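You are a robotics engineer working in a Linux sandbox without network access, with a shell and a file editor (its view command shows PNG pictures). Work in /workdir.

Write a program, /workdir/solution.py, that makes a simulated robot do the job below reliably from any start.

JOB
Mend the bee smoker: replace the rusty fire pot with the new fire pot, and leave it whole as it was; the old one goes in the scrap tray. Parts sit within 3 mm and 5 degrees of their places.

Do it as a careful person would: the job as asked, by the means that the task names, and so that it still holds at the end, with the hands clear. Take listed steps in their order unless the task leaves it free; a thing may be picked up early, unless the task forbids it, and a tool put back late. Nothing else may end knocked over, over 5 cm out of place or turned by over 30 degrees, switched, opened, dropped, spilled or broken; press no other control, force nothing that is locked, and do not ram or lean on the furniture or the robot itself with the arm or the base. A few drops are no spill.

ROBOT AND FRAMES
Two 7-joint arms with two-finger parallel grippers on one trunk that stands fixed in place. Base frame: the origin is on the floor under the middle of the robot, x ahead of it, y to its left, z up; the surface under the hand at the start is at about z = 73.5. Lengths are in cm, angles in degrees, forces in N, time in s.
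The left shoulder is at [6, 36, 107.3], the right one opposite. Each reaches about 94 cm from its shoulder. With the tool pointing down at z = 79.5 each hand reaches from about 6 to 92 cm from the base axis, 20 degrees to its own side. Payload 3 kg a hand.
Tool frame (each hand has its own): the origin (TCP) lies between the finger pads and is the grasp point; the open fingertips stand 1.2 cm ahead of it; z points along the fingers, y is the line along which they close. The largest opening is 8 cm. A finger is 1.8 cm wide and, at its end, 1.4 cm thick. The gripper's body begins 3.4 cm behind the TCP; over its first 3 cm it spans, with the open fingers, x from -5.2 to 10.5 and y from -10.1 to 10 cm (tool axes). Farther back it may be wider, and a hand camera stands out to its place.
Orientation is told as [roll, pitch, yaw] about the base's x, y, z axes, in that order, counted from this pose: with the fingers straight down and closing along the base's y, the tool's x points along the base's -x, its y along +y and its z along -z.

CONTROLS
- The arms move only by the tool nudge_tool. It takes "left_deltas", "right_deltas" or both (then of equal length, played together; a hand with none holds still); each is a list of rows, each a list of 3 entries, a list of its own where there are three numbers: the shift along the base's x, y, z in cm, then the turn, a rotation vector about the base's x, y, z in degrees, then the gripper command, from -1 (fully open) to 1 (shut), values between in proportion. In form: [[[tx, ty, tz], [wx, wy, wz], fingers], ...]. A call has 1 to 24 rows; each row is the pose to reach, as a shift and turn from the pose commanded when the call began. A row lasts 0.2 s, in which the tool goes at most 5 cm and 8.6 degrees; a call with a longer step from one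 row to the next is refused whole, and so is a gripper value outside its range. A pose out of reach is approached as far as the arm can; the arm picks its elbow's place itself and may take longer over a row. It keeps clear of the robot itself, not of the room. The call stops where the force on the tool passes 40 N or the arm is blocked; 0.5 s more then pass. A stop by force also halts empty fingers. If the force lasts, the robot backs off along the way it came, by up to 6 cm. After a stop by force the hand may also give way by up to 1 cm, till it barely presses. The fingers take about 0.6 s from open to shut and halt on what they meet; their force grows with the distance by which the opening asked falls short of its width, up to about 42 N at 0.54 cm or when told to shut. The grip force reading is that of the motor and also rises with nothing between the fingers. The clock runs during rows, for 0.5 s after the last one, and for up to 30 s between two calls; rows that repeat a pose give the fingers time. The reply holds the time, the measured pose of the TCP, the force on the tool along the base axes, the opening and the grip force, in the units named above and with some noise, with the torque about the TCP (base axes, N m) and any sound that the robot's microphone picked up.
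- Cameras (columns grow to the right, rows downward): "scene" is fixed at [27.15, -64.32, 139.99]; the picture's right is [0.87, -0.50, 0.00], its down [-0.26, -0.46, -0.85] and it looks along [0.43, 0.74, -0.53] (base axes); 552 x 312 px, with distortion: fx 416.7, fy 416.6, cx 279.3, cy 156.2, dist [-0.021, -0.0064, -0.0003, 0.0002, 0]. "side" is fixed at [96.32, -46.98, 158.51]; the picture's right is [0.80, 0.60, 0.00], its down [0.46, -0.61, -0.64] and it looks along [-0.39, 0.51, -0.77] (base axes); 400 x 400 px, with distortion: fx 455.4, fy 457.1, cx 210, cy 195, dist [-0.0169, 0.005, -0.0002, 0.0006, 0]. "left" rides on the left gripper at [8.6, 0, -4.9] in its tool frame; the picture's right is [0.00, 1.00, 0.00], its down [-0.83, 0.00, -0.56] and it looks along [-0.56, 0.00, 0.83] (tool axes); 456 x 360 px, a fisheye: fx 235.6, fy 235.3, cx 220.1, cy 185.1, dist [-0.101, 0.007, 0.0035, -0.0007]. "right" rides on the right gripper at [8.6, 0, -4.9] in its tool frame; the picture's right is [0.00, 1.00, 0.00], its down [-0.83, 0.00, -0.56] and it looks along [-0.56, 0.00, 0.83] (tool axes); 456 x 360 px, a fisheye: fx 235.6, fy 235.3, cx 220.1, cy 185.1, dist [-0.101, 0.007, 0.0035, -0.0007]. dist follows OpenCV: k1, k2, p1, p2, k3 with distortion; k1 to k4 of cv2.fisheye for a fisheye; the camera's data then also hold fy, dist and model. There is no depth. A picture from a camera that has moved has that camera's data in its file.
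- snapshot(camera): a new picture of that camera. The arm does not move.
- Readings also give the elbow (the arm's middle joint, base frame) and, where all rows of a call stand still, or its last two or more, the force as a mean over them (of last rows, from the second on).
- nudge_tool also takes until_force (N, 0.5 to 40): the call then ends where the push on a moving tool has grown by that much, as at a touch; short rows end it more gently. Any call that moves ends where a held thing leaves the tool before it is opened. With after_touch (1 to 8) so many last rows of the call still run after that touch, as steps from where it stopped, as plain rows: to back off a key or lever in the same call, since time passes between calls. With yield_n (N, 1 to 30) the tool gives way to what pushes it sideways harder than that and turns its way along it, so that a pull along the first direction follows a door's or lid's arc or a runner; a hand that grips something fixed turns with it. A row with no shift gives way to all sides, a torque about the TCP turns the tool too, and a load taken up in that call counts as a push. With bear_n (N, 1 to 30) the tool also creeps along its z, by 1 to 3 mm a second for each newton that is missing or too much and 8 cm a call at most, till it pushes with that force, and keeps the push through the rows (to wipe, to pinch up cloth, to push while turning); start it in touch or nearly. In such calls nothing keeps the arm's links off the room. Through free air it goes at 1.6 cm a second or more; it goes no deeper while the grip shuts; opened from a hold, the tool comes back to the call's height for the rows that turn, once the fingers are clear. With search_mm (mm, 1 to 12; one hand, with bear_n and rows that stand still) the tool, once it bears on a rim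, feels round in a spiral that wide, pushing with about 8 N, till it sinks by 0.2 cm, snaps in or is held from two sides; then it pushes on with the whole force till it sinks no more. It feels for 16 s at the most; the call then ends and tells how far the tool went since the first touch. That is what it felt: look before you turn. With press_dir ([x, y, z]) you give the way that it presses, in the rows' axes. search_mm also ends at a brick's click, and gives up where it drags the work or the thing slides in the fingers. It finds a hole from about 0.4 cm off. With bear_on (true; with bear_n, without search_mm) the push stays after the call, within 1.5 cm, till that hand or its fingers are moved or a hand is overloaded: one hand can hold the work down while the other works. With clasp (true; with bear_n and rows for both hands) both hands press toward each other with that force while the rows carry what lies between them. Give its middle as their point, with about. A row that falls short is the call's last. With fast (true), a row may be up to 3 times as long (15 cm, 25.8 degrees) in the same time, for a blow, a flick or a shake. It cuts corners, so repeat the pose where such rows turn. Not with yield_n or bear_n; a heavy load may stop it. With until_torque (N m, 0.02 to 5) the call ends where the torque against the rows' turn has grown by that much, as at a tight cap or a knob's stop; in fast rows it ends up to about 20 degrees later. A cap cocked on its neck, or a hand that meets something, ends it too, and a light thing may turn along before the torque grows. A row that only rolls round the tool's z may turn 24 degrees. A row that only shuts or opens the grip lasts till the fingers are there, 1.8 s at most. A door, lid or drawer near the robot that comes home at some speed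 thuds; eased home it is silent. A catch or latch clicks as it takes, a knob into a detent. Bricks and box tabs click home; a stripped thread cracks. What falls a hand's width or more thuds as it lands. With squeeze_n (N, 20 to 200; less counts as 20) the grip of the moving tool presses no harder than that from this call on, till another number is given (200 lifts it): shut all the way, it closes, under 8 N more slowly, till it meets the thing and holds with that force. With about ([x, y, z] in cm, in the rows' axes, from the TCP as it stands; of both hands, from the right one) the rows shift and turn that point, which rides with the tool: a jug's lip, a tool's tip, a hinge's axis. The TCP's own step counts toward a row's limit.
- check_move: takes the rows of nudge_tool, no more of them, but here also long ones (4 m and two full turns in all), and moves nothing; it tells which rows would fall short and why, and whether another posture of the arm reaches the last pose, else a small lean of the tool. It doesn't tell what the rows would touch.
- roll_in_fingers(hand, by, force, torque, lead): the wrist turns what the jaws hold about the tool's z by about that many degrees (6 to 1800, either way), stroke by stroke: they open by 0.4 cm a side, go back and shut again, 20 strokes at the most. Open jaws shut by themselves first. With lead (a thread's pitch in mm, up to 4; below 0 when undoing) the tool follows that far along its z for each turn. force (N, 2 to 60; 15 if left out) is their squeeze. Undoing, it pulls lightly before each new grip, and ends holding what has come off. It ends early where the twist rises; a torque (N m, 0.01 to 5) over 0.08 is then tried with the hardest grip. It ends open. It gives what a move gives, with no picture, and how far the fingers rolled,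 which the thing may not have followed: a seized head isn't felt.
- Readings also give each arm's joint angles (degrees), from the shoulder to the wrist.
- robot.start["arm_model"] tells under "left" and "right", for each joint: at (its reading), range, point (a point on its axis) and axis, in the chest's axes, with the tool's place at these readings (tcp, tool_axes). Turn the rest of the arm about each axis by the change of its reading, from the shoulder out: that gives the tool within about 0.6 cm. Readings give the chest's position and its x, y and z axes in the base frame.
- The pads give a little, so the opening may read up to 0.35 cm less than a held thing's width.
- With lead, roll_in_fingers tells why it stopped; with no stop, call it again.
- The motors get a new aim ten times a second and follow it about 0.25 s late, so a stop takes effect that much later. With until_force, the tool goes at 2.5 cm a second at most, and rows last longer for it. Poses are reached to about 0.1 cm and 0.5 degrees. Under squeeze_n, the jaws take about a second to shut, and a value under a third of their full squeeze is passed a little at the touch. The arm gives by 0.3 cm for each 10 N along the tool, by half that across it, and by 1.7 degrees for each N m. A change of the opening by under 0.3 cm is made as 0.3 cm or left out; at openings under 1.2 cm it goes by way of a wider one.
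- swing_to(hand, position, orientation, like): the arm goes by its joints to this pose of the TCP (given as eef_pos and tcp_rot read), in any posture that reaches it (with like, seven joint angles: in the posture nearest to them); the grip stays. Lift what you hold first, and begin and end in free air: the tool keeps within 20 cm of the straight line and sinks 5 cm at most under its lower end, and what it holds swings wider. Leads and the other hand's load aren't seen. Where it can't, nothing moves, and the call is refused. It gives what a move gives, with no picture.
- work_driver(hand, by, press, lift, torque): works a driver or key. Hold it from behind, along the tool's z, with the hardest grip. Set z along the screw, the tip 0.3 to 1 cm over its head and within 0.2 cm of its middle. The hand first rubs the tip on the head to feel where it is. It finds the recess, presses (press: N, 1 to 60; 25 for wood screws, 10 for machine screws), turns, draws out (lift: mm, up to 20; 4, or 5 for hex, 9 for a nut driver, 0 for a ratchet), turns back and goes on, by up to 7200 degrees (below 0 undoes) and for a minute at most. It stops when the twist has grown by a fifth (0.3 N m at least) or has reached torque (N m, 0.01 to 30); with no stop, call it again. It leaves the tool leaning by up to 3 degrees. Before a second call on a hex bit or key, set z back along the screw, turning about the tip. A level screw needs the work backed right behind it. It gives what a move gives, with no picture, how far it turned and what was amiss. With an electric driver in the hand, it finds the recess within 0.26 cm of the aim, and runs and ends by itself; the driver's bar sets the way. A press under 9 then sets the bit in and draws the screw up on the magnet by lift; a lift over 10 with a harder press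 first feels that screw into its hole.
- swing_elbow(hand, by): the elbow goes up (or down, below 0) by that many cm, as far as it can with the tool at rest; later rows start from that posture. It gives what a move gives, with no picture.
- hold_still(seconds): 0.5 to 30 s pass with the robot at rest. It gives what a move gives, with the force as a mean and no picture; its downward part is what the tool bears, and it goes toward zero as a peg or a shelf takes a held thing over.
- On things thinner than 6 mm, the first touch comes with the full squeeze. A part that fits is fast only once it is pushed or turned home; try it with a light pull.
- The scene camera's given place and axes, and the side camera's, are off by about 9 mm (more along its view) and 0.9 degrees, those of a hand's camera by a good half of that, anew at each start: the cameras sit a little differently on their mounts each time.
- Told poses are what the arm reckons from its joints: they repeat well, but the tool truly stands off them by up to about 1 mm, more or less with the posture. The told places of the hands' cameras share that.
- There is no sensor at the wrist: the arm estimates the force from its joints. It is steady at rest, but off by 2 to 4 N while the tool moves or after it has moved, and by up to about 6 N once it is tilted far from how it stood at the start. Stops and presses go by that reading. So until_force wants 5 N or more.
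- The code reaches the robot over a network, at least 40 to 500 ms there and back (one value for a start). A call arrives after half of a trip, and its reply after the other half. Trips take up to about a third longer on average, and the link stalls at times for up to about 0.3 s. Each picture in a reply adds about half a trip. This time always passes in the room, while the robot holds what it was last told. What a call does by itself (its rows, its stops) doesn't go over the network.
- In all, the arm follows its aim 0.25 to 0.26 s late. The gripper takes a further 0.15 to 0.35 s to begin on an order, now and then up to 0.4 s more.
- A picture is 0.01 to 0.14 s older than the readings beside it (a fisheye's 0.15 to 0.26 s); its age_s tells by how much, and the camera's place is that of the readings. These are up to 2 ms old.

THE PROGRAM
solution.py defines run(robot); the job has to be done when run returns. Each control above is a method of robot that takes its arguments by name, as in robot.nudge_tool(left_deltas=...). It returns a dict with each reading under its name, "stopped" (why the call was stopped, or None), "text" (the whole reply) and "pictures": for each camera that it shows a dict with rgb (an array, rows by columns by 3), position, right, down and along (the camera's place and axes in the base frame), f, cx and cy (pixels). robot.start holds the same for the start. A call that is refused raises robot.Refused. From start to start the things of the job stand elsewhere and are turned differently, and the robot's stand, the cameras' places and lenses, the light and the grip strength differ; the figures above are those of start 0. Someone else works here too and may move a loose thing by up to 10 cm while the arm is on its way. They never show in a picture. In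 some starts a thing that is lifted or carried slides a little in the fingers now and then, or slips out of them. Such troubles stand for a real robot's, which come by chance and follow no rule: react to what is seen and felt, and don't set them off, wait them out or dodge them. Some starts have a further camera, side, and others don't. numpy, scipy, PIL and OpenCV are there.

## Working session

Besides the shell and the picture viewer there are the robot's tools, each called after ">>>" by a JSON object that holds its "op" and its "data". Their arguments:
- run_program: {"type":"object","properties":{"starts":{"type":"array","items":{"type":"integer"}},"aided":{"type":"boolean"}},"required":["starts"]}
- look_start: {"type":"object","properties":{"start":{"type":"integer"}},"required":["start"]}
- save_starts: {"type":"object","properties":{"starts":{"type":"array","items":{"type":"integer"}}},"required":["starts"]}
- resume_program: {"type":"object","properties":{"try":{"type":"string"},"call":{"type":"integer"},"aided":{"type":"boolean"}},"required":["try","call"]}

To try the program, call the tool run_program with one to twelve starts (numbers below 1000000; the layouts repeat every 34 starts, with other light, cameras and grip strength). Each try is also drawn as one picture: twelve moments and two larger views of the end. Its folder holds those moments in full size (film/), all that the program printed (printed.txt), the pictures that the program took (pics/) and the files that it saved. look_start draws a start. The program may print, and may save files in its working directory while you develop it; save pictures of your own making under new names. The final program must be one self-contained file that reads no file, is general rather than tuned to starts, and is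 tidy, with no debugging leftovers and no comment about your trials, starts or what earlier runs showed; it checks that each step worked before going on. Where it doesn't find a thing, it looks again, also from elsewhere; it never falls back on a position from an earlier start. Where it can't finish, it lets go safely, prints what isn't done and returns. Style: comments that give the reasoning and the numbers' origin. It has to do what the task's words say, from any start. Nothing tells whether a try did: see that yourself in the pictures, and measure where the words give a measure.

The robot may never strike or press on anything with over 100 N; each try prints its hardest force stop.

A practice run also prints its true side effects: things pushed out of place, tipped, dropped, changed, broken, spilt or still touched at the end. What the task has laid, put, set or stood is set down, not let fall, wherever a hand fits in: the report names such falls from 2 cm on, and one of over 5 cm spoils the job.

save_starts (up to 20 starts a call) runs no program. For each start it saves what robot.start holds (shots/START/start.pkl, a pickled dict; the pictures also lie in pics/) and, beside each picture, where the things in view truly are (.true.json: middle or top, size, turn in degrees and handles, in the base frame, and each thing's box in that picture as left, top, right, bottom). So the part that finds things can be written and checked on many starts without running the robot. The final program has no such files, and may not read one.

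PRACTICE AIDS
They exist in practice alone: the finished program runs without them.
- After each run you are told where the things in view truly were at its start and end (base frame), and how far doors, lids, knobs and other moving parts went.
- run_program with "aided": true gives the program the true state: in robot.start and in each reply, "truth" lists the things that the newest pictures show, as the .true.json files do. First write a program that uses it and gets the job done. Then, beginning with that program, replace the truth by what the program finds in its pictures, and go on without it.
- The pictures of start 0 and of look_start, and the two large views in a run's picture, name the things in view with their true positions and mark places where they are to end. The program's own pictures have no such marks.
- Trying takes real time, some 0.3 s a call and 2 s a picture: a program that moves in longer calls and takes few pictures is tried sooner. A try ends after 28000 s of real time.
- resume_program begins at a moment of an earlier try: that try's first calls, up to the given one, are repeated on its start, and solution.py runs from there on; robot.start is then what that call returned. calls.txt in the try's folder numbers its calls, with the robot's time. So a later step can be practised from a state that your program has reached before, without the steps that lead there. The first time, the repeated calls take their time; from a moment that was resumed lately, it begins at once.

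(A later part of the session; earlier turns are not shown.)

```bash
cd /workdir && cat src/25_cam* src/30_motion*
```

```text
def camera_pose(picture):
    pose = shift(picture["position"])
    pose[:3, :3] = Rotation.from_matrix(np.array([picture[k] for k in ("right", "down", "along")]).T).as_matrix()
    return pose


# ---------------------------------------------------------------- moving the arms

FULL_OPENING = 8.0
ROW_SHIFT, ROW_TURN = 4.5, 8.0                # a little under the 5 cm and 8.6 degrees that a row may hold


def want(value, enough):
    """A cost that is 0 where the value is enough and grows to 1 where it has come down to nothing."""
    return np.clip(1 - value / enough, 0, 3) ** 2


class Arm:
    """One arm: its readings, and the rows that move it."""

    def __init__(self, robot, side, listen):
        self.robot, self.side, self.listen = robot, side, listen
        self.chain = Chain(robot.start, side)
        self.read(robot.start)
        self.fingers = max(1 - 2 * self.opening / FULL_OPENING, -1)
        self.mount = inverse(self.pose) @ camera_pose(robot.start["pictures"][side])

    def read(self, reply):
        self.pose = shift(reply[self.side + "_eef_pos"])
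        self.pose[:3, :3] = Rotation.from_euler("xyz", reply[self.side + "_tcp_rot"], degrees=True).as_matrix()
        self.pose = self.pose @ TOOL_DOWN
        self.joints = np.array(reply[self.side + "_joint angles"], float)
        self.opening = reply[self.side + "_width"]
        self.force = np.array(reply[self.side + "_force"], float)

    def balls(self):
        return self.chain.balls(self.joints, self.opening)

    def play(self, poses, **options):
        """Sends the poses as rows, counted from the measured pose. Returns the last reply."""
        for first in range(0, len(poses), 20):
            part = np.asarray(poses[first:first + 20])
            rows = [[move.tolist(), twist.tolist(), float(self.fingers)] for move, twist in
                    zip(place_of(part) - place_of(self.pose), rotvec_between(self.pose, part))]
            reply = self.robot.nudge_tool(**{self.side + "_deltas": rows}, **options)
            self.listen(reply)
            if reply["stopped"] or gap_between(self.pose, part[-1])[0] > 2:
                break
        return reply

    def trace(self, path, pace=1.0, **options):
        """Goes along the path at this share of the top speed, starting and ending gently."""
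        path = np.concatenate([self.pose[None], path])
        far, angle = gap_between(path[:-1], path[1:])
        along = np.concatenate([[0], np.cumsum(np.maximum(far / ROW_SHIFT, angle / ROW_TURN) + 1e-6)])
        count = int(np.ceil(along[-1] / pace)) + 2
        speed = np.minimum(np.minimum(np.arange(1, count + 1), np.arange(count, 0, -1)), 2)
        at = np.interp(np.cumsum(speed) / speed.sum() * along[-1], along, np.arange(len(path)))
        index = np.minimum(at.astype(int), len(path) - 2)
        a, b, share = path[index], path[index + 1], (at - index)[:, None]
        poses = turn(share * rotvec_between(a, b)) @ a
        poses[:, :3, 3] = place_of(a) + share * (place_of(b) - place_of(a))
        return self.play(np.concatenate([poses, poses[-1:]]), **options)

    def glide(self, goal, pace=0.5, **options):
        return self.trace(goal[None], pace, **options)

    def settle(self, goal):
        """Goes straight to a pose nearby and takes out what is left of the error."""
        for _ in range(3):
            far, angle = gap_between(self.pose, goal)
            if far < 0.08 and angle < 0.4:
                return
            if self.glide(goal)["stopped"]:
                break
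        if max(np.array(gap_between(self.pose, goal)) / (0.4, 1.5)) > 1:
            raise Trouble(f"the {self.side} hand did not get to its place")

    def set_fingers(self, opening):
        """Opens or shuts the fingers and waits for them; they start up to 0.75 s late and take 0.6 s."""
        self.fingers = 1 - 2 * opening / FULL_OPENING
        if opening == 0 or abs(self.opening - opening) > 0.3:
            self.play([self.pose] * 5)


class Room:
    """What an arm has to keep clear of. Things that it is meant to come near are kept apart from the rest."""

    def __init__(self, things, other_arm=None, near=()):
        def tree(group):
            return cKDTree(np.concatenate([[place_of(NOWHERE)]] + [apply(t.pose, t.skin) for t in group]))
        self.far, self.near = tree([t for t in things if t not in near]), tree([t for t in things if t in near])
        self.other = None if other_arm is None else other_arm.balls()

    @staticmethod
    def gaps(tree, centres, radii):
        return np.minimum(tree.query(centres, distance_upper_bound=radii.max() + 6)[0] - radii, 6).min(-1)

    def clearances(self, centres, radii):
        """The least gap to the far things and to the near ones; the bench counts among the near."""
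        far = self.gaps(self.far, centres, radii)
        if self.other is not None:
            far = np.minimum(far, gap_of_balls(centres, radii, *self.other) - 1.5)
        over_bench = (centres[..., 2] - radii - BENCH).min(-1)
        return far, np.minimum(self.gaps(self.near, centres, radii), over_bench / 2)


def gap_of_balls(a, a_radii, b, b_radii):
    square = (a * a).sum(-1)[..., None] + (b * b).sum(-1)[..., None, :] - 2 * a @ np.swapaxes(b, -1, -2)
    return (np.sqrt(np.maximum(square, 0)) - a_radii[:, None] - b_radii).min((-1, -2))


def sweep(chain, a, b, steps):
    """The way from tool pose a to b that is straight in the arm's polar numbers, without a itself."""
    a, b = np.broadcast_arrays(chain.to_polar(a), chain.to_polar(b))
    return chain.from_polar(np.linspace(a, b, steps + 1)[1:])


def rate(arm, stations, room, opening):
    """Weighs candidates, each a row of stations for the tool (stations x candidates). Gives their costs,
    infinite where out of reach or in the way of something, and the joint angles at the stations."""
    chain = arm.chain
    cost, track = np.zeros(stations.shape[1]), np.tile(arm.joints, stations.shape[:2] + (1,))
    alive = np.flatnonzero((norm(place_of(stations) - 20 * stations[..., :3, 2] - chain.shoulder) < 81).all(0))
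    before, joints = arm.pose, arm.joints
    for k, station in enumerate(stations):
        if not len(alive):
            break
        way, lag = chain.follow(joints, sweep(chain, before, station[alive], 4 if k else 8))
        slack = chain.slack(way[-1])
        far, near = room.clearances(*chain.balls(way[-1], opening))
        cost[alive] = np.maximum(cost[alive], 2 * want(far, 4.5) + want(near, 1.3) + want(slack, 22))
        track[k, alive] = way[-1]
        good = (lag[-1] < 0.2) & (slack > 4) & (far > 0.8) & (near > -0.1)
        alive, before, joints = alive[good], station[alive[good]], way[-1][good]
    return np.where(np.isin(np.arange(len(cost)), alive), cost, np.inf), track


def find_way(arm, goal, room, load=None):
    """A clear path to the goal, in three legs: straight if that is roomy, else by way of a raised or drawn-in
    stretch, or level with one step up or down on the way."""
    chain = arm.chain
    start, end = chain.to_polar(np.stack([arm.pose, goal]))
    rise, back = combinations([-99, -8, -4, 0, 3, 7, 12, 18, 25], [0, 6, 14, 24])
    raised = np.tile(np.stack([start, end])[:, None], (1, len(back), 1))
    raised[..., 0] = np.maximum(raised[..., 0] - back, np.minimum(raised[..., 0], 42))
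    raised[..., 2] = np.maximum(raised[..., 2], raised[..., 2].max() + rise)
    stepped = np.tile(np.linspace(start, end, 14)[1:-1], (2, 1, 1))
    stepped[..., 2] = [[start[2]], [end[2]]]
    a, b = np.concatenate([raised, stepped], 1)
    legs = ((start, a, 12), (a, b, 20), (b, end, 12))
    paths = chain.from_polar(np.concatenate([np.linspace(p, q, steps + 1)[1:] for p, q, steps in legs]))
    track, lag = chain.follow(arm.joints, paths)
    gap = np.minimum(*room.clearances(*chain.balls(track, arm.opening)))
    strides = norm(np.diff(place_of(paths), axis=0, prepend=place_of(paths[:1])))
    cost = strides.sum(0) / 100
    if load is not None:        # Should it fall, it had best fall from low down and well in from the bench's edge.
        points = apply(paths @ load.local, load.skin[::5])
        height = points[..., 2].min(-1) - BENCH
        gap = np.minimum(gap, 2 * np.minimum(room.gaps(room.far, points, np.zeros(1)), height) - 0.8)
        cost += (strides * height).sum(0) / 200 + np.maximum(min(start[0], end[0]) - a[:, 0], 0) / 12
    least = min(1.0, gap[0].max() - 0.3, gap[-1].max() - 0.3)
    cost += 4 * want(gap, 5).mean(0) + 2 * want(gap.min(0), 3) + want(chain.slack(track), 15).max(0)
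    cost[(lag.max(0) > 0.6) | (gap.min(0) < least)] = np.inf
    return paths[:, np.argmin(cost)] if np.isfinite(cost.min()) else None
```

```bash
cd /workdir && cat src/40_vision*
```

```text
# ---------------------------------------------------------------- measuring in pictures
# Only the hand cameras are used: they can be brought near, and their errors of mounting can be measured.

# How far a pose may be off, in cm along x, y, z and in degrees about them.
UNTOUCHED = (0.1, 0.1, 0.01, 0.05, 0.05, 0.7)
SLID = (2.0, 2.0, 0.01, 0.05, 0.05, 8.0)
LOOSE = (1.5, 1.5, 1.0, 8.0, 8.0, 8.0)
GRIPPED = (0.4, 0.06, 0.5, 1.5, 6.0, 1.5)     # in the tool's axes: flat pads let it swing about y, not much else
MOUNTED = (0.5, 0.5, 0.5, 0.6, 0.6, 0.6)      # a hand camera, from the task


def colour_likeness(shade, colour):
    """From 0 to 1: how well these shades (see COLOURS) fit a colour."""
    low, high = np.array(COLOURS[colour], np.float32).T
    inside = np.minimum(shade - low, high - shade) / np.float32([0.3, 0.07, 0.08]) + 0.5
    likeness = np.clip(np.minimum(np.minimum(inside[..., 0], inside[..., 1]), inside[..., 2]), 0, 1)
    return np.maximum(likeness, colour_likeness(shade, "jet")) if colour == "black" else likeness


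def sample(image, pixels):
    pixels = pixels.astype(np.float32)
    return cv2.remap(image, pixels, None, cv2.INTER_LINEAR, borderMode=cv2.BORDER_REPLICATE)


class View:
    """A picture of a hand camera, and where the robot stood in it."""

    def __init__(self, picture, arm, arms):
        self.arm, self.tool = arm, arm.pose
        self.focus, self.centre = np.array([picture["f"], picture["fy"]]), np.array([picture["cx"], picture["cy"]])
        self.lens = [*picture["dist"][::-1], 1]
        rgb = cv2.GaussianBlur(picture["rgb"].astype(np.float32), (0, 0), 0.6)
        self.size = np.array(rgb.shape[1::-1])
        self.balls = [np.concatenate(both) for both in zip(*[a.balls() for a in arms])]
        outside = norm(self.balls[0] - place_of(self.pose)) > self.balls[1] + 1.6      # all but the camera itself
        self.balls = [b[outside] for b in self.balls]
        grid = box(np.arange(42, 100, 2), np.arange(-50, 51, 2), [BENCH])
        bench = sample(rgb, self.pixels(grid)[None])[0][self.shows(grid, [])]
        wooden = (bench[:, 0] > 1.15 * bench[:, 2]) & (bench[:, 0] < 1.4 * bench[:, 1]) & (bench[:, 1] > 60)
        self.image = rgb / (np.median(bench[wooden], 0) if wooden.sum() > 20 else np.float32([185, 155, 110]))
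        self.shade = np.log(self.image + 0.08) @ np.float32([[0, 1, 0], [1, -1, -1], [0, 0, 1]])

    @property
    def pose(self):
        return self.tool @ self.arm.mount

    def pixels(self, points):
        local = (points - place_of(self.pose)) @ self.pose[:3, :3]
        off_axis = np.hypot(local[..., 0], local[..., 1]) + 1e-9
        angle = np.arctan2(off_axis, local[..., 2])
        bent = angle * np.polyval(self.lens, np.minimum(angle, 1.3) ** 2)
        return self.centre + self.focus * local[..., :2] * (bent / off_axis)[..., None]

    def within(self, pixels):
        """Whether they lie in the picture and in the fisheye's circle, which is about 230 pixels in radius."""
        return (np.abs(pixels - self.size / 2) < self.size / 2 - 4).all(-1) & (norm(pixels - self.size / 2) < 220)

    def depth(self, rays, things):
        """How far the camera sees along these rays before the robot or one of the things is in the way."""
        eye, (centres, radii) = place_of(self.pose), self.balls
        along = rays @ (centres - eye).T
        spare = radii ** 2 - norm(centres - eye) ** 2 + along ** 2
        far = np.where((spare > 0) & (along > 0), along - np.sqrt(np.abs(spare)), np.inf).min(-1)
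        for thing in things:
            pose = thing.pose
            for solid in thing.solids:
                far = np.minimum(far, solid.distance((eye - place_of(pose)) @ pose[:3, :3], rays @ pose[:3, :3]))
        return far

    def shows(self, points, things):
        offsets = points - place_of(self.pose)
        return self.within(self.pixels(points)) & (self.depth(unit(offsets), things) > norm(offsets) - 0.1)

    def depth_map(self, things):
        """The same for every fourth pixel; 0 outside the fisheye's circle."""
        pixels = np.stack(np.meshgrid(*[np.arange(0, n, 4) for n in self.size]), -1)
        bent = (pixels - self.centre) / self.focus
        table = np.linspace(0, 1.3, 200)
        angle = np.interp(norm(bent), table * np.polyval(self.lens, table ** 2), table)[..., None]
        rays = np.concatenate([unit(bent) * np.sin(angle), np.cos(angle)], -1) @ self.pose[:3, :3].T
        far = np.minimum(self.depth(rays.reshape(-1, 3), things), 200).reshape(pixels.shape[:2])
        return (far * self.within(pixels)).astype(np.float32)

    def edges(self, thing, things, reach):
        """Looks across the thing's outlines, this many cm each way, for edges that have its colour inside.

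        Gives for each visible point of them its place, its normal and its pixels to the cm, and then the
        distance (cm) and the strength (0 to 1) of an edge at each step across.
        """
        pose, eye = thing.pose, place_of(self.pose)
        outlines = [patch.outline((eye - place_of(pose)) @ pose[:3, :3]) for patch in thing.outlines]
        which = np.concatenate([np.full(len(p), k) for k, (p, _) in enumerate(outlines)])
        points = apply(pose, np.concatenate([p for p, _ in outlines]))
        normals = np.concatenate([n for _, n in outlines]) @ pose[:3, :3].T
        seen = self.shows(points + 0.12 * normals - 0.3 * unit(points - eye), things)
        if seen.sum() < 3:
            return None
        points, normals, which = points[seen], normals[seen], which[seen]
        pixels = self.pixels(points)
        across = (self.pixels(points + 0.01 * normals) - pixels) / 0.01
        scale = norm(across)
        half = int(np.clip(reach * np.median(scale), 4, 45)) + 3
        steps = np.arange(-half, half + 1)
        line = pixels[:, None] + steps[:, None] * unit(across)[:, None]
        colours, shades = sample(self.image, line), sample(self.shade, line)
        slope = norm(colours[:, 2:] - colours[:, :-2])
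        before, peak, after = slope[:, 1:-3], slope[:, 2:-2], slope[:, 3:-1]
        place = steps[3:-3] + np.clip((after - before) / (2 * (2 * peak - before - after) + 1e-6), -0.5, 0.5)
        strength = np.clip(peak / 0.15 - 0.3, 0, 1) * (peak > before) * (peak >= after) * self.within(line[:, 3:-3])
        for k, patch in enumerate(thing.outlines):
            if patch.colour is None or patch.mirror:
                strength[which == k] *= 0.4
            else:
                like = colour_likeness(shades[which == k], patch.colour)
                strength[which == k] *= np.clip(1.5 * (np.maximum(like[:, :-6], like[:, 1:-5])
                                                       - np.minimum(like[:, 5:-1], like[:, 6:])), 0.12, 1)
        return points, normals, scale, place / scale[:, None], strength


def nudged(pose, pivot, twist):
    """The pose after a small shift and turn, told in the axes of the pivot and about its origin."""
    return pivot @ shift(twist[:3]) @ turn(twist[3:]) @ inverse(pivot) @ pose


def lever(pivot, points, normals):
    """How far the points go along their normals for each cm and degree of a twist about the pivot."""
    axes = pivot[:3, :3]
    return np.concatenate([normals @ axes, np.radians(np.cross(points - place_of(pivot), normals) @ axes)], -1)


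def align(views, doubts, things, reach):
    """Shifts things, and cameras on their mounts, till the outlines lie on the edges of the views.

    doubts tells for each thing or arm how far it may be off. Edges count from `reach` cm off at first, and in
    the end only from a pixel or two. Gives for each thing how many points of outline are in sight, and how
    many of them found their edge.
    """
    column = {item: slice(6 * k, 6 * k + 6) for k, item in enumerate(doubts)}
    starts, pivots = {}, {}
    for item in doubts:
        starts[item] = pivots[item] = item.mount if isinstance(item, Arm) else item.local
        if isinstance(item, Thing):
            pivots[item] = np.eye(4) if item.held else shift(apply(item.local, item.grip[None])[0])
    stiffness = 1 / np.concatenate(list(doubts.values())) ** 2
    twist = np.zeros(len(stiffness))
    for blur in np.concatenate([np.geomspace(reach, 0.06, int(4 + 8 * np.sqrt(reach))), [0.06]]):
        hessian, gradient = np.diag(stiffness), -stiffness * twist
        tally = {item: np.zeros(2) for item in doubts if isinstance(item, Thing)}
        for view in views:
            for thing in things:
                mover = thing.holder if thing.fast else thing
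                found = view.edges(thing, things, 2.5 * blur) if mover in tally else None
                if found is None:
                    continue
                points, normals, scale, place, strength = found
                width = np.hypot(blur, 1.2 / scale)
                votes = strength * np.exp(-0.5 * (place / width[:, None]) ** 2)
                total = votes.sum(-1) + 1e-9
                # Neighbouring points share their errors, so it takes about eight to count as one.
                weight = total / (total + 0.25) / (8 * width ** 2 / 4)
                rows = np.zeros((len(points), len(twist)))
                frame = np.eye(4) if mover.holder is None else mover.holder.pose
                rows[:, column[mover]] = lever(frame @ shift(twist[column[mover]][:3]) @ pivots[mover], points, normals)
                if view.arm in column:
                    rows[:, column[view.arm]] = -lever(view.pose, points, normals)
                hessian = hessian + rows.T @ (rows * weight[:, None])
                gradient = gradient + rows.T @ (weight * (votes * place).sum(-1) / total)
                tally[mover] += len(points), (total > 0.2).sum()
        twist += np.linalg.solve(hessian, gradient)
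        for item in doubts:
            setattr(item, "mount" if isinstance(item, Arm) else "local",
                    nudged(starts[item], pivots[item], twist[column[item]]))
    return tally


class Likeness:
    """Tells how well the colours in some views bear out poses of a thing (and of what sits on it)."""

    def __init__(self, views, thing, things):
        group = [thing] + [t for t in things if t.holder is thing]
        self.patches = [(p, np.eye(4)) for p in thing.patches]
        self.patches += [(p, t.local) for t in group[1:] if t.fast for p in t.patches]
        self.views = [(v, v.depth_map([t for t in things if t not in group]),
                       {p.colour: colour_likeness(v.shade, p.colour) for p, _ in self.patches}) for v in views]

    def __call__(self, poses, step=1):
        """From -1 to 1 for each pose; a view that has little of it in sight counts as 0. step leaves out spots."""
        if len(poses) > 8000:
            return np.concatenate([self(part, step) for part in np.array_split(poses, 2)])
        agreed, seen = np.zeros((2, len(self.views), len(poses)))
        for patch, local in self.patches:
            frames = (poses @ local).astype(np.float32)
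            spots = apply(frames, patch.spots[::step].astype(np.float32))
            normals = patch.normals[::step].astype(np.float32) @ np.swapaxes(frames[:, :3, :3], 1, 2)
            for k, (view, depth, likeness) in enumerate(self.views):
                rays, pixels = spots - place_of(view.pose).astype(np.float32), view.pixels(spots)
                far = norm(rays)
                facing = -(rays * normals).sum(-1) / far
                weight = np.clip(2 * facing - 0.2, 0, 1) * (sample(depth, pixels / 4) > far - 1)
                if patch.mirror:
                    weight *= rays[..., 2] / far + 2 * facing * normals[..., 2] > 0.2
                agreed[k] += (weight * (2 * sample(likeness[patch.colour], pixels) - 1)).sum(-1)
                seen[k] += weight.sum(-1)
        return (agreed / (seen + 4 / step)).mean(0)


def distinct(poses, scores, thing, count):
    """The best poses, leaving out each that is much like a better one."""
    marks = apply(poses, np.array([thing.middle, thing.patches[-1].spots.mean(0)]))
    chosen, scores = [], scores.copy()
    while len(chosen) < count and scores.max() > -9:
        chosen.append(np.argmax(scores))
        scores[norm(marks - marks[chosen[-1]]).max(-1) < 3.5] = -9
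    return poses[chosen]


def hunt(likeness, thing, poses, doubt):
    """The few poses that fit the colours best: out of the many given, and then bettered by trial and error."""
    poses = poses[np.argsort(-likeness(poses, 5))[:2500]]
    poses = distinct(poses, likeness(poses), thing, 16)
    chance = np.random.default_rng(0)
    for share in (0.8, 0.6, 0.45, 0.3, 0.2):
        twists = chance.normal(size=(len(poses), 60, 6)) * doubt * (1, 1, 1, 1.6, 1.6, 1.6) * share
        twists[:, 0] = 0
        pivots = shift(apply(poses, thing.middle[None]))
        trials = pivots @ shift(twists[..., :3]) @ turn(twists[..., 3:]) @ inverse(pivots) @ poses[:, None]
        scores = likeness(trials.reshape(-1, 4, 4)).reshape(len(poses), -1)
        poses = trials[np.arange(len(poses)), scores.argmax(1)]
    scores = scores.max(1)
    return list(distinct(poses, np.where(scores > scores.max() - 0.25, scores, -9), thing, 4))


def resting(thing, turns, near, within, height=0, spacing=2.2):
    """Poses of the thing, turned in these ways, round a place; its lowest point is this high over the bench."""
    places = box(np.arange(30, 118, spacing), np.arange(-66, 67, spacing), [BENCH + height])
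    places = places[norm((places - near)[:, :2]) < within]
    turns = turns @ shift(-thing.middle)
    turns = lift(-apply(turns, thing.skin)[..., 2].min(-1)) @ turns
    return (shift(places)[:, None] @ turns).reshape(-1, 4, 4)


def turns_of(headings, tilts=(0,), rolls=(0,)):
    heading, tilt, roll = combinations(headings, tilts, rolls)
    return spin(heading) @ spin(tilt, axis=1) @ spin(roll)
```

```bash
cd /workdir && cat src/45_eyes*
```

```text
# ---------------------------------------------------------------- knowing where the things are

BENCH_MIDDLE = np.array([68.0, 0.0, BENCH])   # the middle of what both arms reach

# How well a pose fits some views: the share of the outline's points in sight that lie on an edge, how far the
# colours agree (-1 to 1), and both in one number. True poses have a merit of about 1, false ones mostly under 0.7.
Fit = namedtuple("Fit", "merit share colour seen local")


class Scene:
    """The things of the job, with their poses kept up to date from pictures."""

    def __init__(self):
        self.smoker, self.nozzle, self.tray, self.leaflet = make_smoker(), make_nozzle(), make_tray(), make_leaflet()
        self.old_pot, self.new_pot = make_pot("rusty fire pot", True), make_pot("new fire pot", False)
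        self.things = [self.smoker, self.leaflet, self.tray, self.nozzle, self.old_pot, self.new_pot]
        self.nozzle.put(NOWHERE @ lift(NOZZLE_SEAT), self.smoker, fast=True)
        self.old_pot.put(NOWHERE @ lift(CAN_FLOOR), self.smoker, standing=True)
        self.not_bench = None

    def map_bench(self, views):
        """Notes the places that are not bench: beyond its edges, or under things that the job has no use for."""
        xs, ys = np.arange(20, 122, 2), np.arange(-84, 85, 2)
        grid = box(xs, ys, [BENCH])
        votes = sum(view.shows(grid, self.things) * (
            colour_likeness(sample(view.shade, view.pixels(grid)[None])[0], "bench") - 0.25) for view in views)
        covered = ndimage.binary_fill_holes(self.footprints().query(grid[:, :2])[0].reshape(len(xs), -1) < 3)
        bench = ndimage.median_filter((votes.reshape(len(xs), -1) > 0) | covered, 5, mode="constant")
        self.not_bench = cKDTree(grid[~bench.ravel(), :2])

    def footprints(self, without=None):
        return cKDTree(np.concatenate([apply(t.pose, t.skin)[:, :2] for t in self.things if t is not without]))

    def in_can(self, thing):
        spot = place_of(inverse(self.smoker.pose) @ thing.pose)
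        return norm(spot[:2]) < 2 and abs(spot[2]) < 2 and tilt_of(thing.pose) < 10

    def in_tray(self, thing):
        """Whether all of it is within the tray's walls and it reaches down to the floor."""
        skin = apply(inverse(self.tray.pose) @ thing.pose, thing.skin)
        return (np.abs(skin[:, :2]).max(0) < (9.6, 6.6)).all() and abs(skin[:, 2].min() - TRAY_FLOOR) < 1

    def lay(self, thing, pose):
        """Notes a loose thing's pose. If that is about upright and about on a floor, it stands flat there."""
        thing.put(pose)
        in_can, in_tray = thing.width and self.in_can(thing), thing.width and self.in_tray(thing)
        floor = BENCH + (CAN_FLOOR if in_can else TRAY_FLOOR if in_tray else 0)
        if tilt_of(pose) < 10 and pose[2, 3] < floor + 1.5:
            thing.put(shift([*place_of(pose)[:2], floor]) @ spin(bearing(pose[:3, 0])),
                      self.smoker if in_can else None, standing=True)

    def fit(self, views, likeness, thing, start, doubt, reach):
        thing.local = start
        seen, found = align(views, {thing: doubt}, self.things, reach)[thing]
        colour = likeness(thing.pose[None])[0]
        return Fit(found / (seen + 20) + colour / 2, found / max(seen, 1), colour, seen, thing.local)

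    def guesses(self, thing, near, within, standing):
        """The poses in which the thing may have come to rest round a place, as sets with their doubts."""
        def poses(*turns, **options):
            return resting(thing, turns_of(*turns), near, within, **options)
        all_round = np.arange(0, 360, 30)
        if thing in (self.old_pot, self.new_pot):
            yield poses([0], spacing=1.2), SLID
            if not standing:
                yield poses(np.arange(0, 360, 20), [90]), SLID
                yield poses(np.arange(0, 360, 20), [90], height=1), LOOSE       # it may lean on the tray
        else:
            yield poses(np.arange(-40, 41, 10) if thing is self.leaflet else all_round), SLID
            if thing is self.nozzle and not standing:
                yield poses(all_round, [111.5], [-95.7, 95.7]), SLID            # on its seam, knob and spout
                yield poses(all_round, [100], np.arange(-120, 121, 60)), LOOSE
                yield resting(thing, turns_of(all_round, [0, 25], all_round), place_of(self.smoker.pose), 6,
                              CAN_RIM), LOOSE                                   # fallen back on the can

    def overlaps(self, thing, poses):
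        """Whether a part would have its middle within 2 cm of another thing; all three are thicker than that."""
        middles = apply(poses, thing.middle[None])[:, 0]
        others = [t for t in self.things if thing.width and t is not thing and not t.lost]
        return np.any([np.zeros(len(poses))] + [solid.over_planes(apply(inverse(t.pose), middles)).max(-1) < 2
                                                for t in others for solid in t.solids], 0)

    def locate(self, views, thing, near=BENCH_MIDDLE, within=99, standing=False):
        """Hunts for a loose thing. Gives the best fit, and leaves the thing there."""
        likeness, pots = Likeness(views, thing, self.things), (self.old_pot, self.new_pot)
        starts = [(pose, doubt) for poses, doubt in self.guesses(thing, near, within, standing) if len(poses)
                  for pose in hunt(lambda p, step=1: likeness(p, step) - self.overlaps(thing, p), thing, poses, doubt)]
        if thing in pots:
            flip = lift(POT_HEIGHT) @ spin(180, axis=1)                         # its two ends look much alike
            starts += [(pose @ flip, doubt) for pose, doubt in starts if tilt_of(pose) > 45]
            if not any(pot.holder is self.smoker for pot in pots if pot is not thing):
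                starts.append((self.smoker.pose @ lift(CAN_FLOOR), SLID))

        def attempt(pose, doubt):
            self.lay(thing, pose)
            thing.put(thing.pose)
            fit = self.fit(views, likeness, thing, thing.local, doubt, 1.2)
            return fit._replace(merit=fit.merit - 0.05 * (doubt is LOOSE))      # the simpler story wins a tie
        best = max((attempt(*start) for start in starts), key=lambda fit: fit.merit)
        if thing is self.nozzle and best.colour > 0.2 and best.share < 0.8:
            # Turned about the line to its spout, the cone has much the same colours; only edges tell the knob.
            twins = lift(2) @ turn(np.arange(20, 360, 40)[:, None] * unit(SPOUT - 2 * UP)) @ lift(-2)
            best = max([best] + [attempt(pose, LOOSE) for pose in best.local @ twins], key=lambda fit: fit.merit)
        self.lay(thing, best.local)
        return best

    def measure(self, views, thing):
        """Measures a thing where it was: first as if untouched, then as if shifted. Says whether it is there."""
        likeness, start = Likeness(views, thing, self.things), thing.local
        doubt = np.array(GRIPPED if thing.held else SLID if thing.standing else LOOSE)
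        best = self.fit(views, likeness, thing, start, doubt / 10, 0.25)
        if best.seen < 30:                              # too little of it shows to tell either way
            return True
        swings = np.arange(-90, 91, 12) if thing.held and best.merit < 0.65 else []
        for pose in [start] + [spin(angle, axis=1) @ start for angle in swings]:
            fit = self.fit(views, likeness, thing, pose, doubt, 1.2)
            best = fit if fit.merit > best.merit + 0.03 else best
        thing.local = best.local
        if best.share < 0.7 and best.merit < 0.8 and not thing.held:
            kept = thing.pose, thing.holder, thing.fast, thing.standing
            fit = self.locate(views, thing, thing.centre, 7, thing.standing)
            if fit.merit > best.merit + 0.12:
                best = fit
            else:
                thing.put(*kept)
        return best.merit > 0.55 or best.share > 0.6

    def gone(self, views, thing):
        """Whether the views show that a thing is no longer where it was."""
        start = thing.local
        fit = self.fit(views, Likeness(views, thing, self.things), thing, start, np.array(SLID) / 10, 0.25)
        thing.local = start
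        return fit.seen > 30 and fit.share < 0.35 and fit.colour < -0.1
```

```bash
cd /workdir && cat src/50_job*
```

```text
# ---------------------------------------------------------------- getting about and looking

class Scout(Scene):
    """Moves the hands through free air, and finds the things with their cameras."""

    def __init__(self, robot):
        super().__init__()
        self.robot = robot
        self.arms = [Arm(robot, side, self.listen) for side in ("left", "right")]
        self.last_seen = {}

    def listen(self, reply):
        """Takes in the readings of each reply, and notices when a hand has lost what it held."""
        for arm in self.arms:
            arm.read(reply)
        for arm in self.arms:
            thing = self.load_of(arm)
            if thing and (arm.opening < thing.width / 2 or f"{arm.side} hand): the held thing left" in reply["text"]):
                self.lose(thing)
                raise Trouble(f"the {thing.name} slipped out of the fingers")

    def lose(self, thing):
        self.last_seen[thing], thing.placed = thing.centre, False
        thing.put(NOWHERE)

    def other(self, arm):
        return self.arms[arm is self.arms[0]]

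    def load_of(self, arm):
        return next((t for t in self.things if t.holder is arm), None)

    def room(self, arm=None, near=(), without=()):
        things = [t for t in self.things if t not in without and (arm is None or t.holder is not arm)]
        return Room(things, None if arm is None else self.other(arm), near)

    def travel(self, arm, goal):
        path = find_way(arm, goal, self.room(arm), self.load_of(arm))
        if path is None:
            raise Trouble(f"no clear way for the {arm.side} hand")
        reply = arm.trace(path, 0.9 if self.load_of(arm) is None else 0.5)
        if reply["stopped"] or gap_between(arm.pose, goal)[0] > 1.5:
            raise Trouble(f"the {arm.side} hand was stopped on its way")

    def point_camera(self, arm, places, cost, target):
        """Brings the camera, upright and facing the target, to the best of these places. False if none will do."""
        along = unit(target - places)
        right = unit(np.cross(UP, along))
        cameras = shift(places)
        cameras[:, :3, :3] = np.stack([right, np.cross(along, right), along], -1)
        stations = cameras @ inverse(arm.mount)
        cost = cost + 3 * rate(arm, stations[None], self.room(arm), FULL_OPENING)[0]
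        for best in np.argsort(cost)[:4]:
            if np.isfinite(cost[best]) and find_way(arm, stations[best], self.room(arm)) is not None:
                arm.fingers = -1
                if gap_between(arm.pose, stations[best])[0] > 3:
                    self.travel(arm, stations[best])
                return True
        return False

    def view_from(self, arm, target, side=0, distance=32, slope=55):
        """Brings the camera about that far from the target, so many degrees round from the arm's own side."""
        d_side, d_distance, d_slope = combinations([-40, -20, 0, 20, 40], [0, 6, 12], [-12, 0, 12, 22])
        angle = bearing(arm.chain.shoulder - target) + arm.chain.inward * side + d_side
        offset = (spin(angle) @ spin(-slope - d_slope, axis=1))[:, :3, 0] * (distance + d_distance)[:, None]
        return self.point_camera(arm, target + offset, (d_side / 40) ** 2 + (d_distance / 12) ** 2 + (d_slope / 20) ** 2,
                                 target)

    def stand_by(self, arm, work=BENCH_MIDDLE):
        """Draws an empty hand back to its own side, well away from the work, with the bench in sight."""
        x, y, z = combinations([38, 46], [46, 54, 62], [110, 116])
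        places = np.stack([x, -arm.chain.inward * y, z], -1)
        if not self.point_camera(arm, places, 2 * want(np.abs(places[:, 1] - work[1]), 50) + (y + z) / 100,
                                 (work + BENCH_MIDDLE) / 2 + 8 * UP):
            raise Trouble(f"no free place for the {arm.side} hand")

    def shoot(self, arm):
        return View(self.robot.snapshot(camera=arm.side)["pictures"][arm.side], arm, self.arms)

    def look(self, *wanted):
        """Measures these things anew and checks that the others are still there. Says whether one has shifted."""
        views = [self.shoot(arm) for arm in self.arms]
        before = [t.pose for t in wanted]
        for thing in [*wanted, *[t for t in self.things if t not in wanted and not t.held]]:
            if thing.lost or thing.fast:
                continue
            if not self.measure(views, thing) if thing in wanted else self.gone(views, thing):
                if not thing.held:
                    self.lose(thing)
                raise Trouble(f"the {thing.name} is not where it was")
        return any(max(np.array(gap_between(a, t.pose)) / (1.5, 12)) > 1 for a, t in zip(before, wanted))

    def views_round(self, target, attempt=0):
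        """Pictures of a place from two sides: by the nearer empty hand first, and otherwise at each further attempt."""
        free = [arm for arm in self.arms if not self.load_of(arm)]
        arm = sorted(free, key=lambda a: norm(a.chain.shoulder - target))[attempt % len(free)]
        if self.other(arm) in free:
            self.stand_by(self.other(arm), target)
        return [self.shoot(arm) for side in (-50, 40) if self.view_from(arm, target, side, 34, 55 - 8 * (attempt // 2))]

    def find(self, thing):
        """Searches the bench for a thing. A guess counts only once two pictures from nearby bear it out;
        less proof will do for a thing that turns out to be just where it was."""
        views, tried = [self.shoot(arm) for arm in self.arms], []
        last = self.last_seen.get(thing, BENCH_MIDDLE)
        spots = [last, *(BENCH_MIDDLE + box((-12, 16), (-26, 26), [0]))]
        while spots:
            likely = self.locate(views, thing).merit > 0.7 and sum(norm(thing.centre - s) < 8 for s in tried) < 3
            if not likely:
                thing.put(NOWHERE)
            spot = thing.centre if likely else spots.pop(0)
            new = self.views_round(np.array([*spot[:2], min(spot[2], BENCH + 12)]),
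                                   sum(norm(spot - s) < 8 for s in tried))
            if new and self.locate(new, thing, spot, 20).merit + 0.15 * (norm(thing.centre - last) < 0.7) > 0.8:
                return
            views, tried = views[-4:] + new, tried + [spot]
            thing.put(NOWHERE)
        if thing is not self.leaflet:                   # that is only in the way, and the job can do without it
            raise Hopeless(f"the {thing.name} is nowhere on the bench")
        self.things.remove(thing)

    def survey(self):
        """Finds everything, and with it how the two cameras sit on their mounts."""
        views = [View(self.robot.start["pictures"][arm.side], arm, self.arms) for arm in self.arms]
        for arm in self.arms:
            self.stand_by(arm)
            views.append(self.shoot(arm))
        spots = list(BENCH_MIDDLE + box([0], (-20, 20, 0), [12]))
        while self.locate(views, self.smoker).colour < 0.25:        # the cameras are too far off yet to go by edges
            self.smoker.put(NOWHERE)
            if not spots:
                raise Hopeless("the smoker is nowhere on the bench")
            views = views[-2:] + self.views_round(spots.pop())
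        # Three very different views of the smoker by each hand tell its pose apart from the cameras' errors.
        for arm in self.arms:
            self.stand_by(self.other(arm), self.smoker.centre)
            for station in ((-45, 30, 55), (35, 28, 70), (0, 30, 40)):
                if self.view_from(arm, place_of(self.smoker.pose) + 14 * UP, *station):
                    views.append(self.shoot(arm))
        doubts = {self.smoker: SLID, **{arm: MOUNTED for arm in self.arms}}
        align(views, doubts, self.things, 1.5)
        for thing in (self.leaflet, self.tray, self.new_pot):
            if self.locate(views, thing, standing=True).merit > 0.75:
                doubts[thing] = SLID
            else:
                thing.put(NOWHERE)
        align(views, doubts, self.things, 0.4)
        self.map_bench(views)


# ---------------------------------------------------------------- choosing grasps and places

HOVER = 6.0                                   # the hand stops this far over a grasp to look at it


def grasps_of(thing, leans, depths=(0,)):
    """Tool poses in the thing's frame, and the direction of each. Knob and pots are round, so the fingers may
    close across them in any direction, and the tool may lean about that direction."""
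    direction, lean, depth = combinations(np.arange(0, 360, 15), leans, depths)
    return lift(-depth) @ shift(thing.grip) @ spin(direction) @ spin(lean, axis=1) @ TOOL_DOWN, direction


def rocking(angle):
    """The nozzle tipped toward its spout, about that side of its lower edge, in the smoker's frame."""
    hinge = shift([-3.6, 0, NOZZLE_SEAT])
    return hinge @ spin(-np.asarray(angle, float), axis=1) @ inverse(hinge) @ lift(NOZZLE_SEAT)


def grasp_cost(arm, poses):
    """An upright tool with the camera high up and the last joint near its middle sees and holds best."""
    return (((180 - tilt_of(poses)) / 60) ** 2 + want((poses @ arm.mount)[..., 2, 3] - poses[..., 2, 3] + 3, 6)
            + ((arm.chain.to_polar(poses)[..., 5] - 45 * arm.chain.inward) / 300) ** 2)


class Planner(Scout):
    def surroundings(self, thing, pose):
        """The things next to a thing in this pose, and how far it has to go straight up to be clear of them."""
        own = apply(pose, thing.skin)
        outline, beside, top = cKDTree(own[:, :2]), [], BENCH + 1
        for other in self.things:
            skin = apply(other.pose, other.skin)
            gap = outline.query(skin[:, :2], distance_upper_bound=7)[0]
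            if other is not thing and not other.lost and gap.min() < 7:
                beside.append(other)
                top = skin[gap < (7 if other is self.tray else 1.5), 2].max(initial=top)
        return beside, max(top + 1.2 - own[:, 2].min(), 1.5)

    def free_spots(self, thing):
        """A few roomy places on the bare bench, with a short and open way to them. They lie well in from its edge,
        as what falls can tumble 30 cm, and in reach of both arms, unless the nozzle's own hand can put it back."""
        spots = box(np.arange(42, 88, 3), np.arange(-48, 49, 3), [BENCH])
        taken, here = self.footprints(thing), thing.centre[:2]
        gap, edge = taken.query(spots[:, :2])[0], self.not_bench.query(spots[:, :2])[0]
        on_the_way = taken.query(np.linspace(here, spots[:, :2], 6)[3:])[0].min(0)
        arms = [thing.holder] if thing is self.nozzle and thing.held else self.arms
        reach = np.max([norm((spots - arm.chain.shoulder)[:, :2]) for arm in arms], 0)
        cost = (3 * want(gap, 18) + 3 * want(edge, 34) + want(on_the_way, 6) / 2 + np.maximum(reach - 75, 0) / 20
                + (norm(spots[:, :2] - here) + norm(spots - place_of(self.smoker.pose))) / 80)
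        cost[(gap < 7) | (edge < 8)] = np.inf
        chosen = []
        while len(chosen) < 6 and np.isfinite(cost).any():
            chosen.append(spots[np.argmin(cost)])
            cost[norm(spots - chosen[-1]) < 9] = np.inf
        if not chosen:
            raise Hopeless("there is no free place on the bench")
        return shift(np.array(chosen))

    def drop_costs(self, arm, thing, in_hand, places, turns):
        """Weighs each of these holds at each of the places, turned in these ways about the vertical.
        Gives the costs (places x holds x turns) and the thing's poses (places x turns)."""
        goals, costs = places[:, None] @ spin(turns), []
        for rank, goal in enumerate(goals):
            beside, clear = self.surroundings(thing, goal[0])
            tools = (goal @ inverse(in_hand)[:, None]).reshape(-1, 4, 4)
            cost = rate(arm, np.stack([lift(clear + 1) @ tools, tools]), self.room(None, beside, [thing]),
                        thing.opening)[0]
            costs.append((cost + grasp_cost(arm, tools) + rank / 10).reshape(len(in_hand), -1))
        return np.array(costs), goals

    def plan_drop(self, thing, places, free_turn):
        """The best pose at one of the places for a thing as it is held, or None."""
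        arm = thing.holder
        costs, goals = self.drop_costs(arm, thing, thing.local[None], places, np.arange(0, 360 if free_turn else 1, 15))
        roll = arm.chain.to_polar(goals @ inverse(thing.local))[..., 5] - arm.chain.to_polar(arm.pose)[5]
        costs = (costs[:, 0] + np.abs(roll) / 300).ravel()
        return goals.reshape(-1, 4, 4)[np.argmin(costs)] if np.isfinite(costs.min()) else None

    def plan_pick(self, thing, places, free_turn):
        """The arm and the grasp that suit both where the thing is and one of the places where it is to go."""
        if tilt_of(thing.pose) < 30:
            grasps = grasps_of(thing, [0, -12, 12, -25, 25, -40, 40, -55, 55])[0]
        else:                                           # held a little short, so that the tips miss the bench
            leans = [sign * lean for lean in (35, 45, 55, 65, 75, 90, 105) for sign in (-1, 1)]
            grasps = grasps_of(thing, leans, [0] if thing is self.nozzle else [0, 2.5, 5])[0] @ lift(-0.25)
        beside, clear = self.surroundings(thing, thing.pose)
        best = (np.inf, None, None)
        for arm in self.arms:
            tools = thing.pose @ grasps
            cost = rate(arm, np.stack([lift(max(clear, HOVER)) @ tools, tools]), self.room(None, [thing, *beside]),
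                        thing.opening)[0]
            cost += grasp_cost(arm, tools) + (tools[:, 2, 1] / 0.3) ** 2        # fingers that close level
            short = np.argsort(cost)[:min(40, np.isfinite(cost).sum())]
            if len(short):
                total = cost[short] + self.drop_costs(arm, thing, inverse(grasps[short]), places,
                                                      np.arange(0, 360 if free_turn else 1, 30))[0].min((0, 2))
                if total.min() < best[0]:
                    best = (total.min(), arm, grasps[short[np.argmin(total)]])
        return best[1:]

    def plan_pull(self):
        """The arm and the grasp for the knob, and a pose (in the smoker's frame) in which the other hand holds
        the bellows down with its shut fingers, clear of the first."""
        body = self.smoker.pose
        grasps, direction = grasps_of(self.nozzle, [0, -12, 12, -25, 25, -40, 40, -52, 52, -64, 64])
        pulls = np.stack([self.nozzle.pose @ grasps, lift(HOVER) @ self.nozzle.pose @ grasps,
                          body @ rocking(12) @ grasps])
        x, y, heading, lean, roll = combinations([7.3, 8.3], [0, -1.6, 1.6], np.arange(-120, 121, 15),
                                                 [25, 40, 55, 68], np.arange(0, 360, 45))
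        presses = spin(heading) @ spin(lean, axis=1) @ spin(roll) @ TOOL_DOWN
        presses = shift(np.stack([x, y, BELLOWS_TOP + 0.6 + 0 * x], -1)) @ presses @ lift(-0.6)
        above = np.stack([lift(1.2) @ body @ presses, lift(HOVER) @ body @ presses])
        whole = [self.smoker, self.nozzle, self.old_pot, self.new_pot]
        whole = [t for t in whole if t in whole[:2] or t.holder is self.smoker]
        room = self.room(None, whole)
        best = (np.inf, None, None, None)
        for puller in self.arms:
            holder = self.other(puller)
            pull_cost, pull_track = rate(puller, pulls[:2], room, self.nozzle.opening)
            rock_cost, rock_track = rate(puller, pulls[2:], self.room(None, whole, [self.nozzle]), self.nozzle.width)
            # Fingers that close along the smoker's x grip the knob so that it can't swing while it is rocked.
            pull_cost = (np.maximum(pull_cost, rock_cost) + grasp_cost(puller, pulls[0]) / 2
                         + want(np.abs(np.sin(np.radians(direction))), 0.7))
            pull_balls, pull_radii = puller.chain.balls(np.concatenate([pull_track, rock_track]), self.nozzle.opening)
            press_cost, press_track = rate(holder, above, room, 0.0)
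            press_cost += (x - 7.3) * 0.3 + np.abs(y) * 0.15 + (lean / 100) ** 2 + want(
                (above[0] @ holder.mount)[:, 2, 3] - above[0, :, 2, 3] + 6, 8)
            press_balls, press_radii = holder.chain.balls(press_track[0], 0.0)
            for k in np.argsort(pull_cost):
                rest = np.flatnonzero(pull_cost[k] + press_cost < best[0])
                for use in (press_radii > 3, slice(None)):      # the big balls first, as they rule out most pairs
                    gap = gap_of_balls(pull_balls[:, k, None][:, :, use], pull_radii[use],
                                       press_balls[rest][:, use], press_radii[use]).min(0, initial=np.inf)
                    total = pull_cost[k] + press_cost[rest] + 3 * want(gap - 1.5, 4.5)
                    keep = np.argsort(np.where(gap > 2.4, total, np.inf))[:min(40, (gap > 2.4).sum())]
                    rest, total = rest[keep], total[keep]
                if len(rest) and total[0] < best[0]:
                    best = (total[0], puller, grasps[k], presses[rest[0]])
        return best[1:]
```

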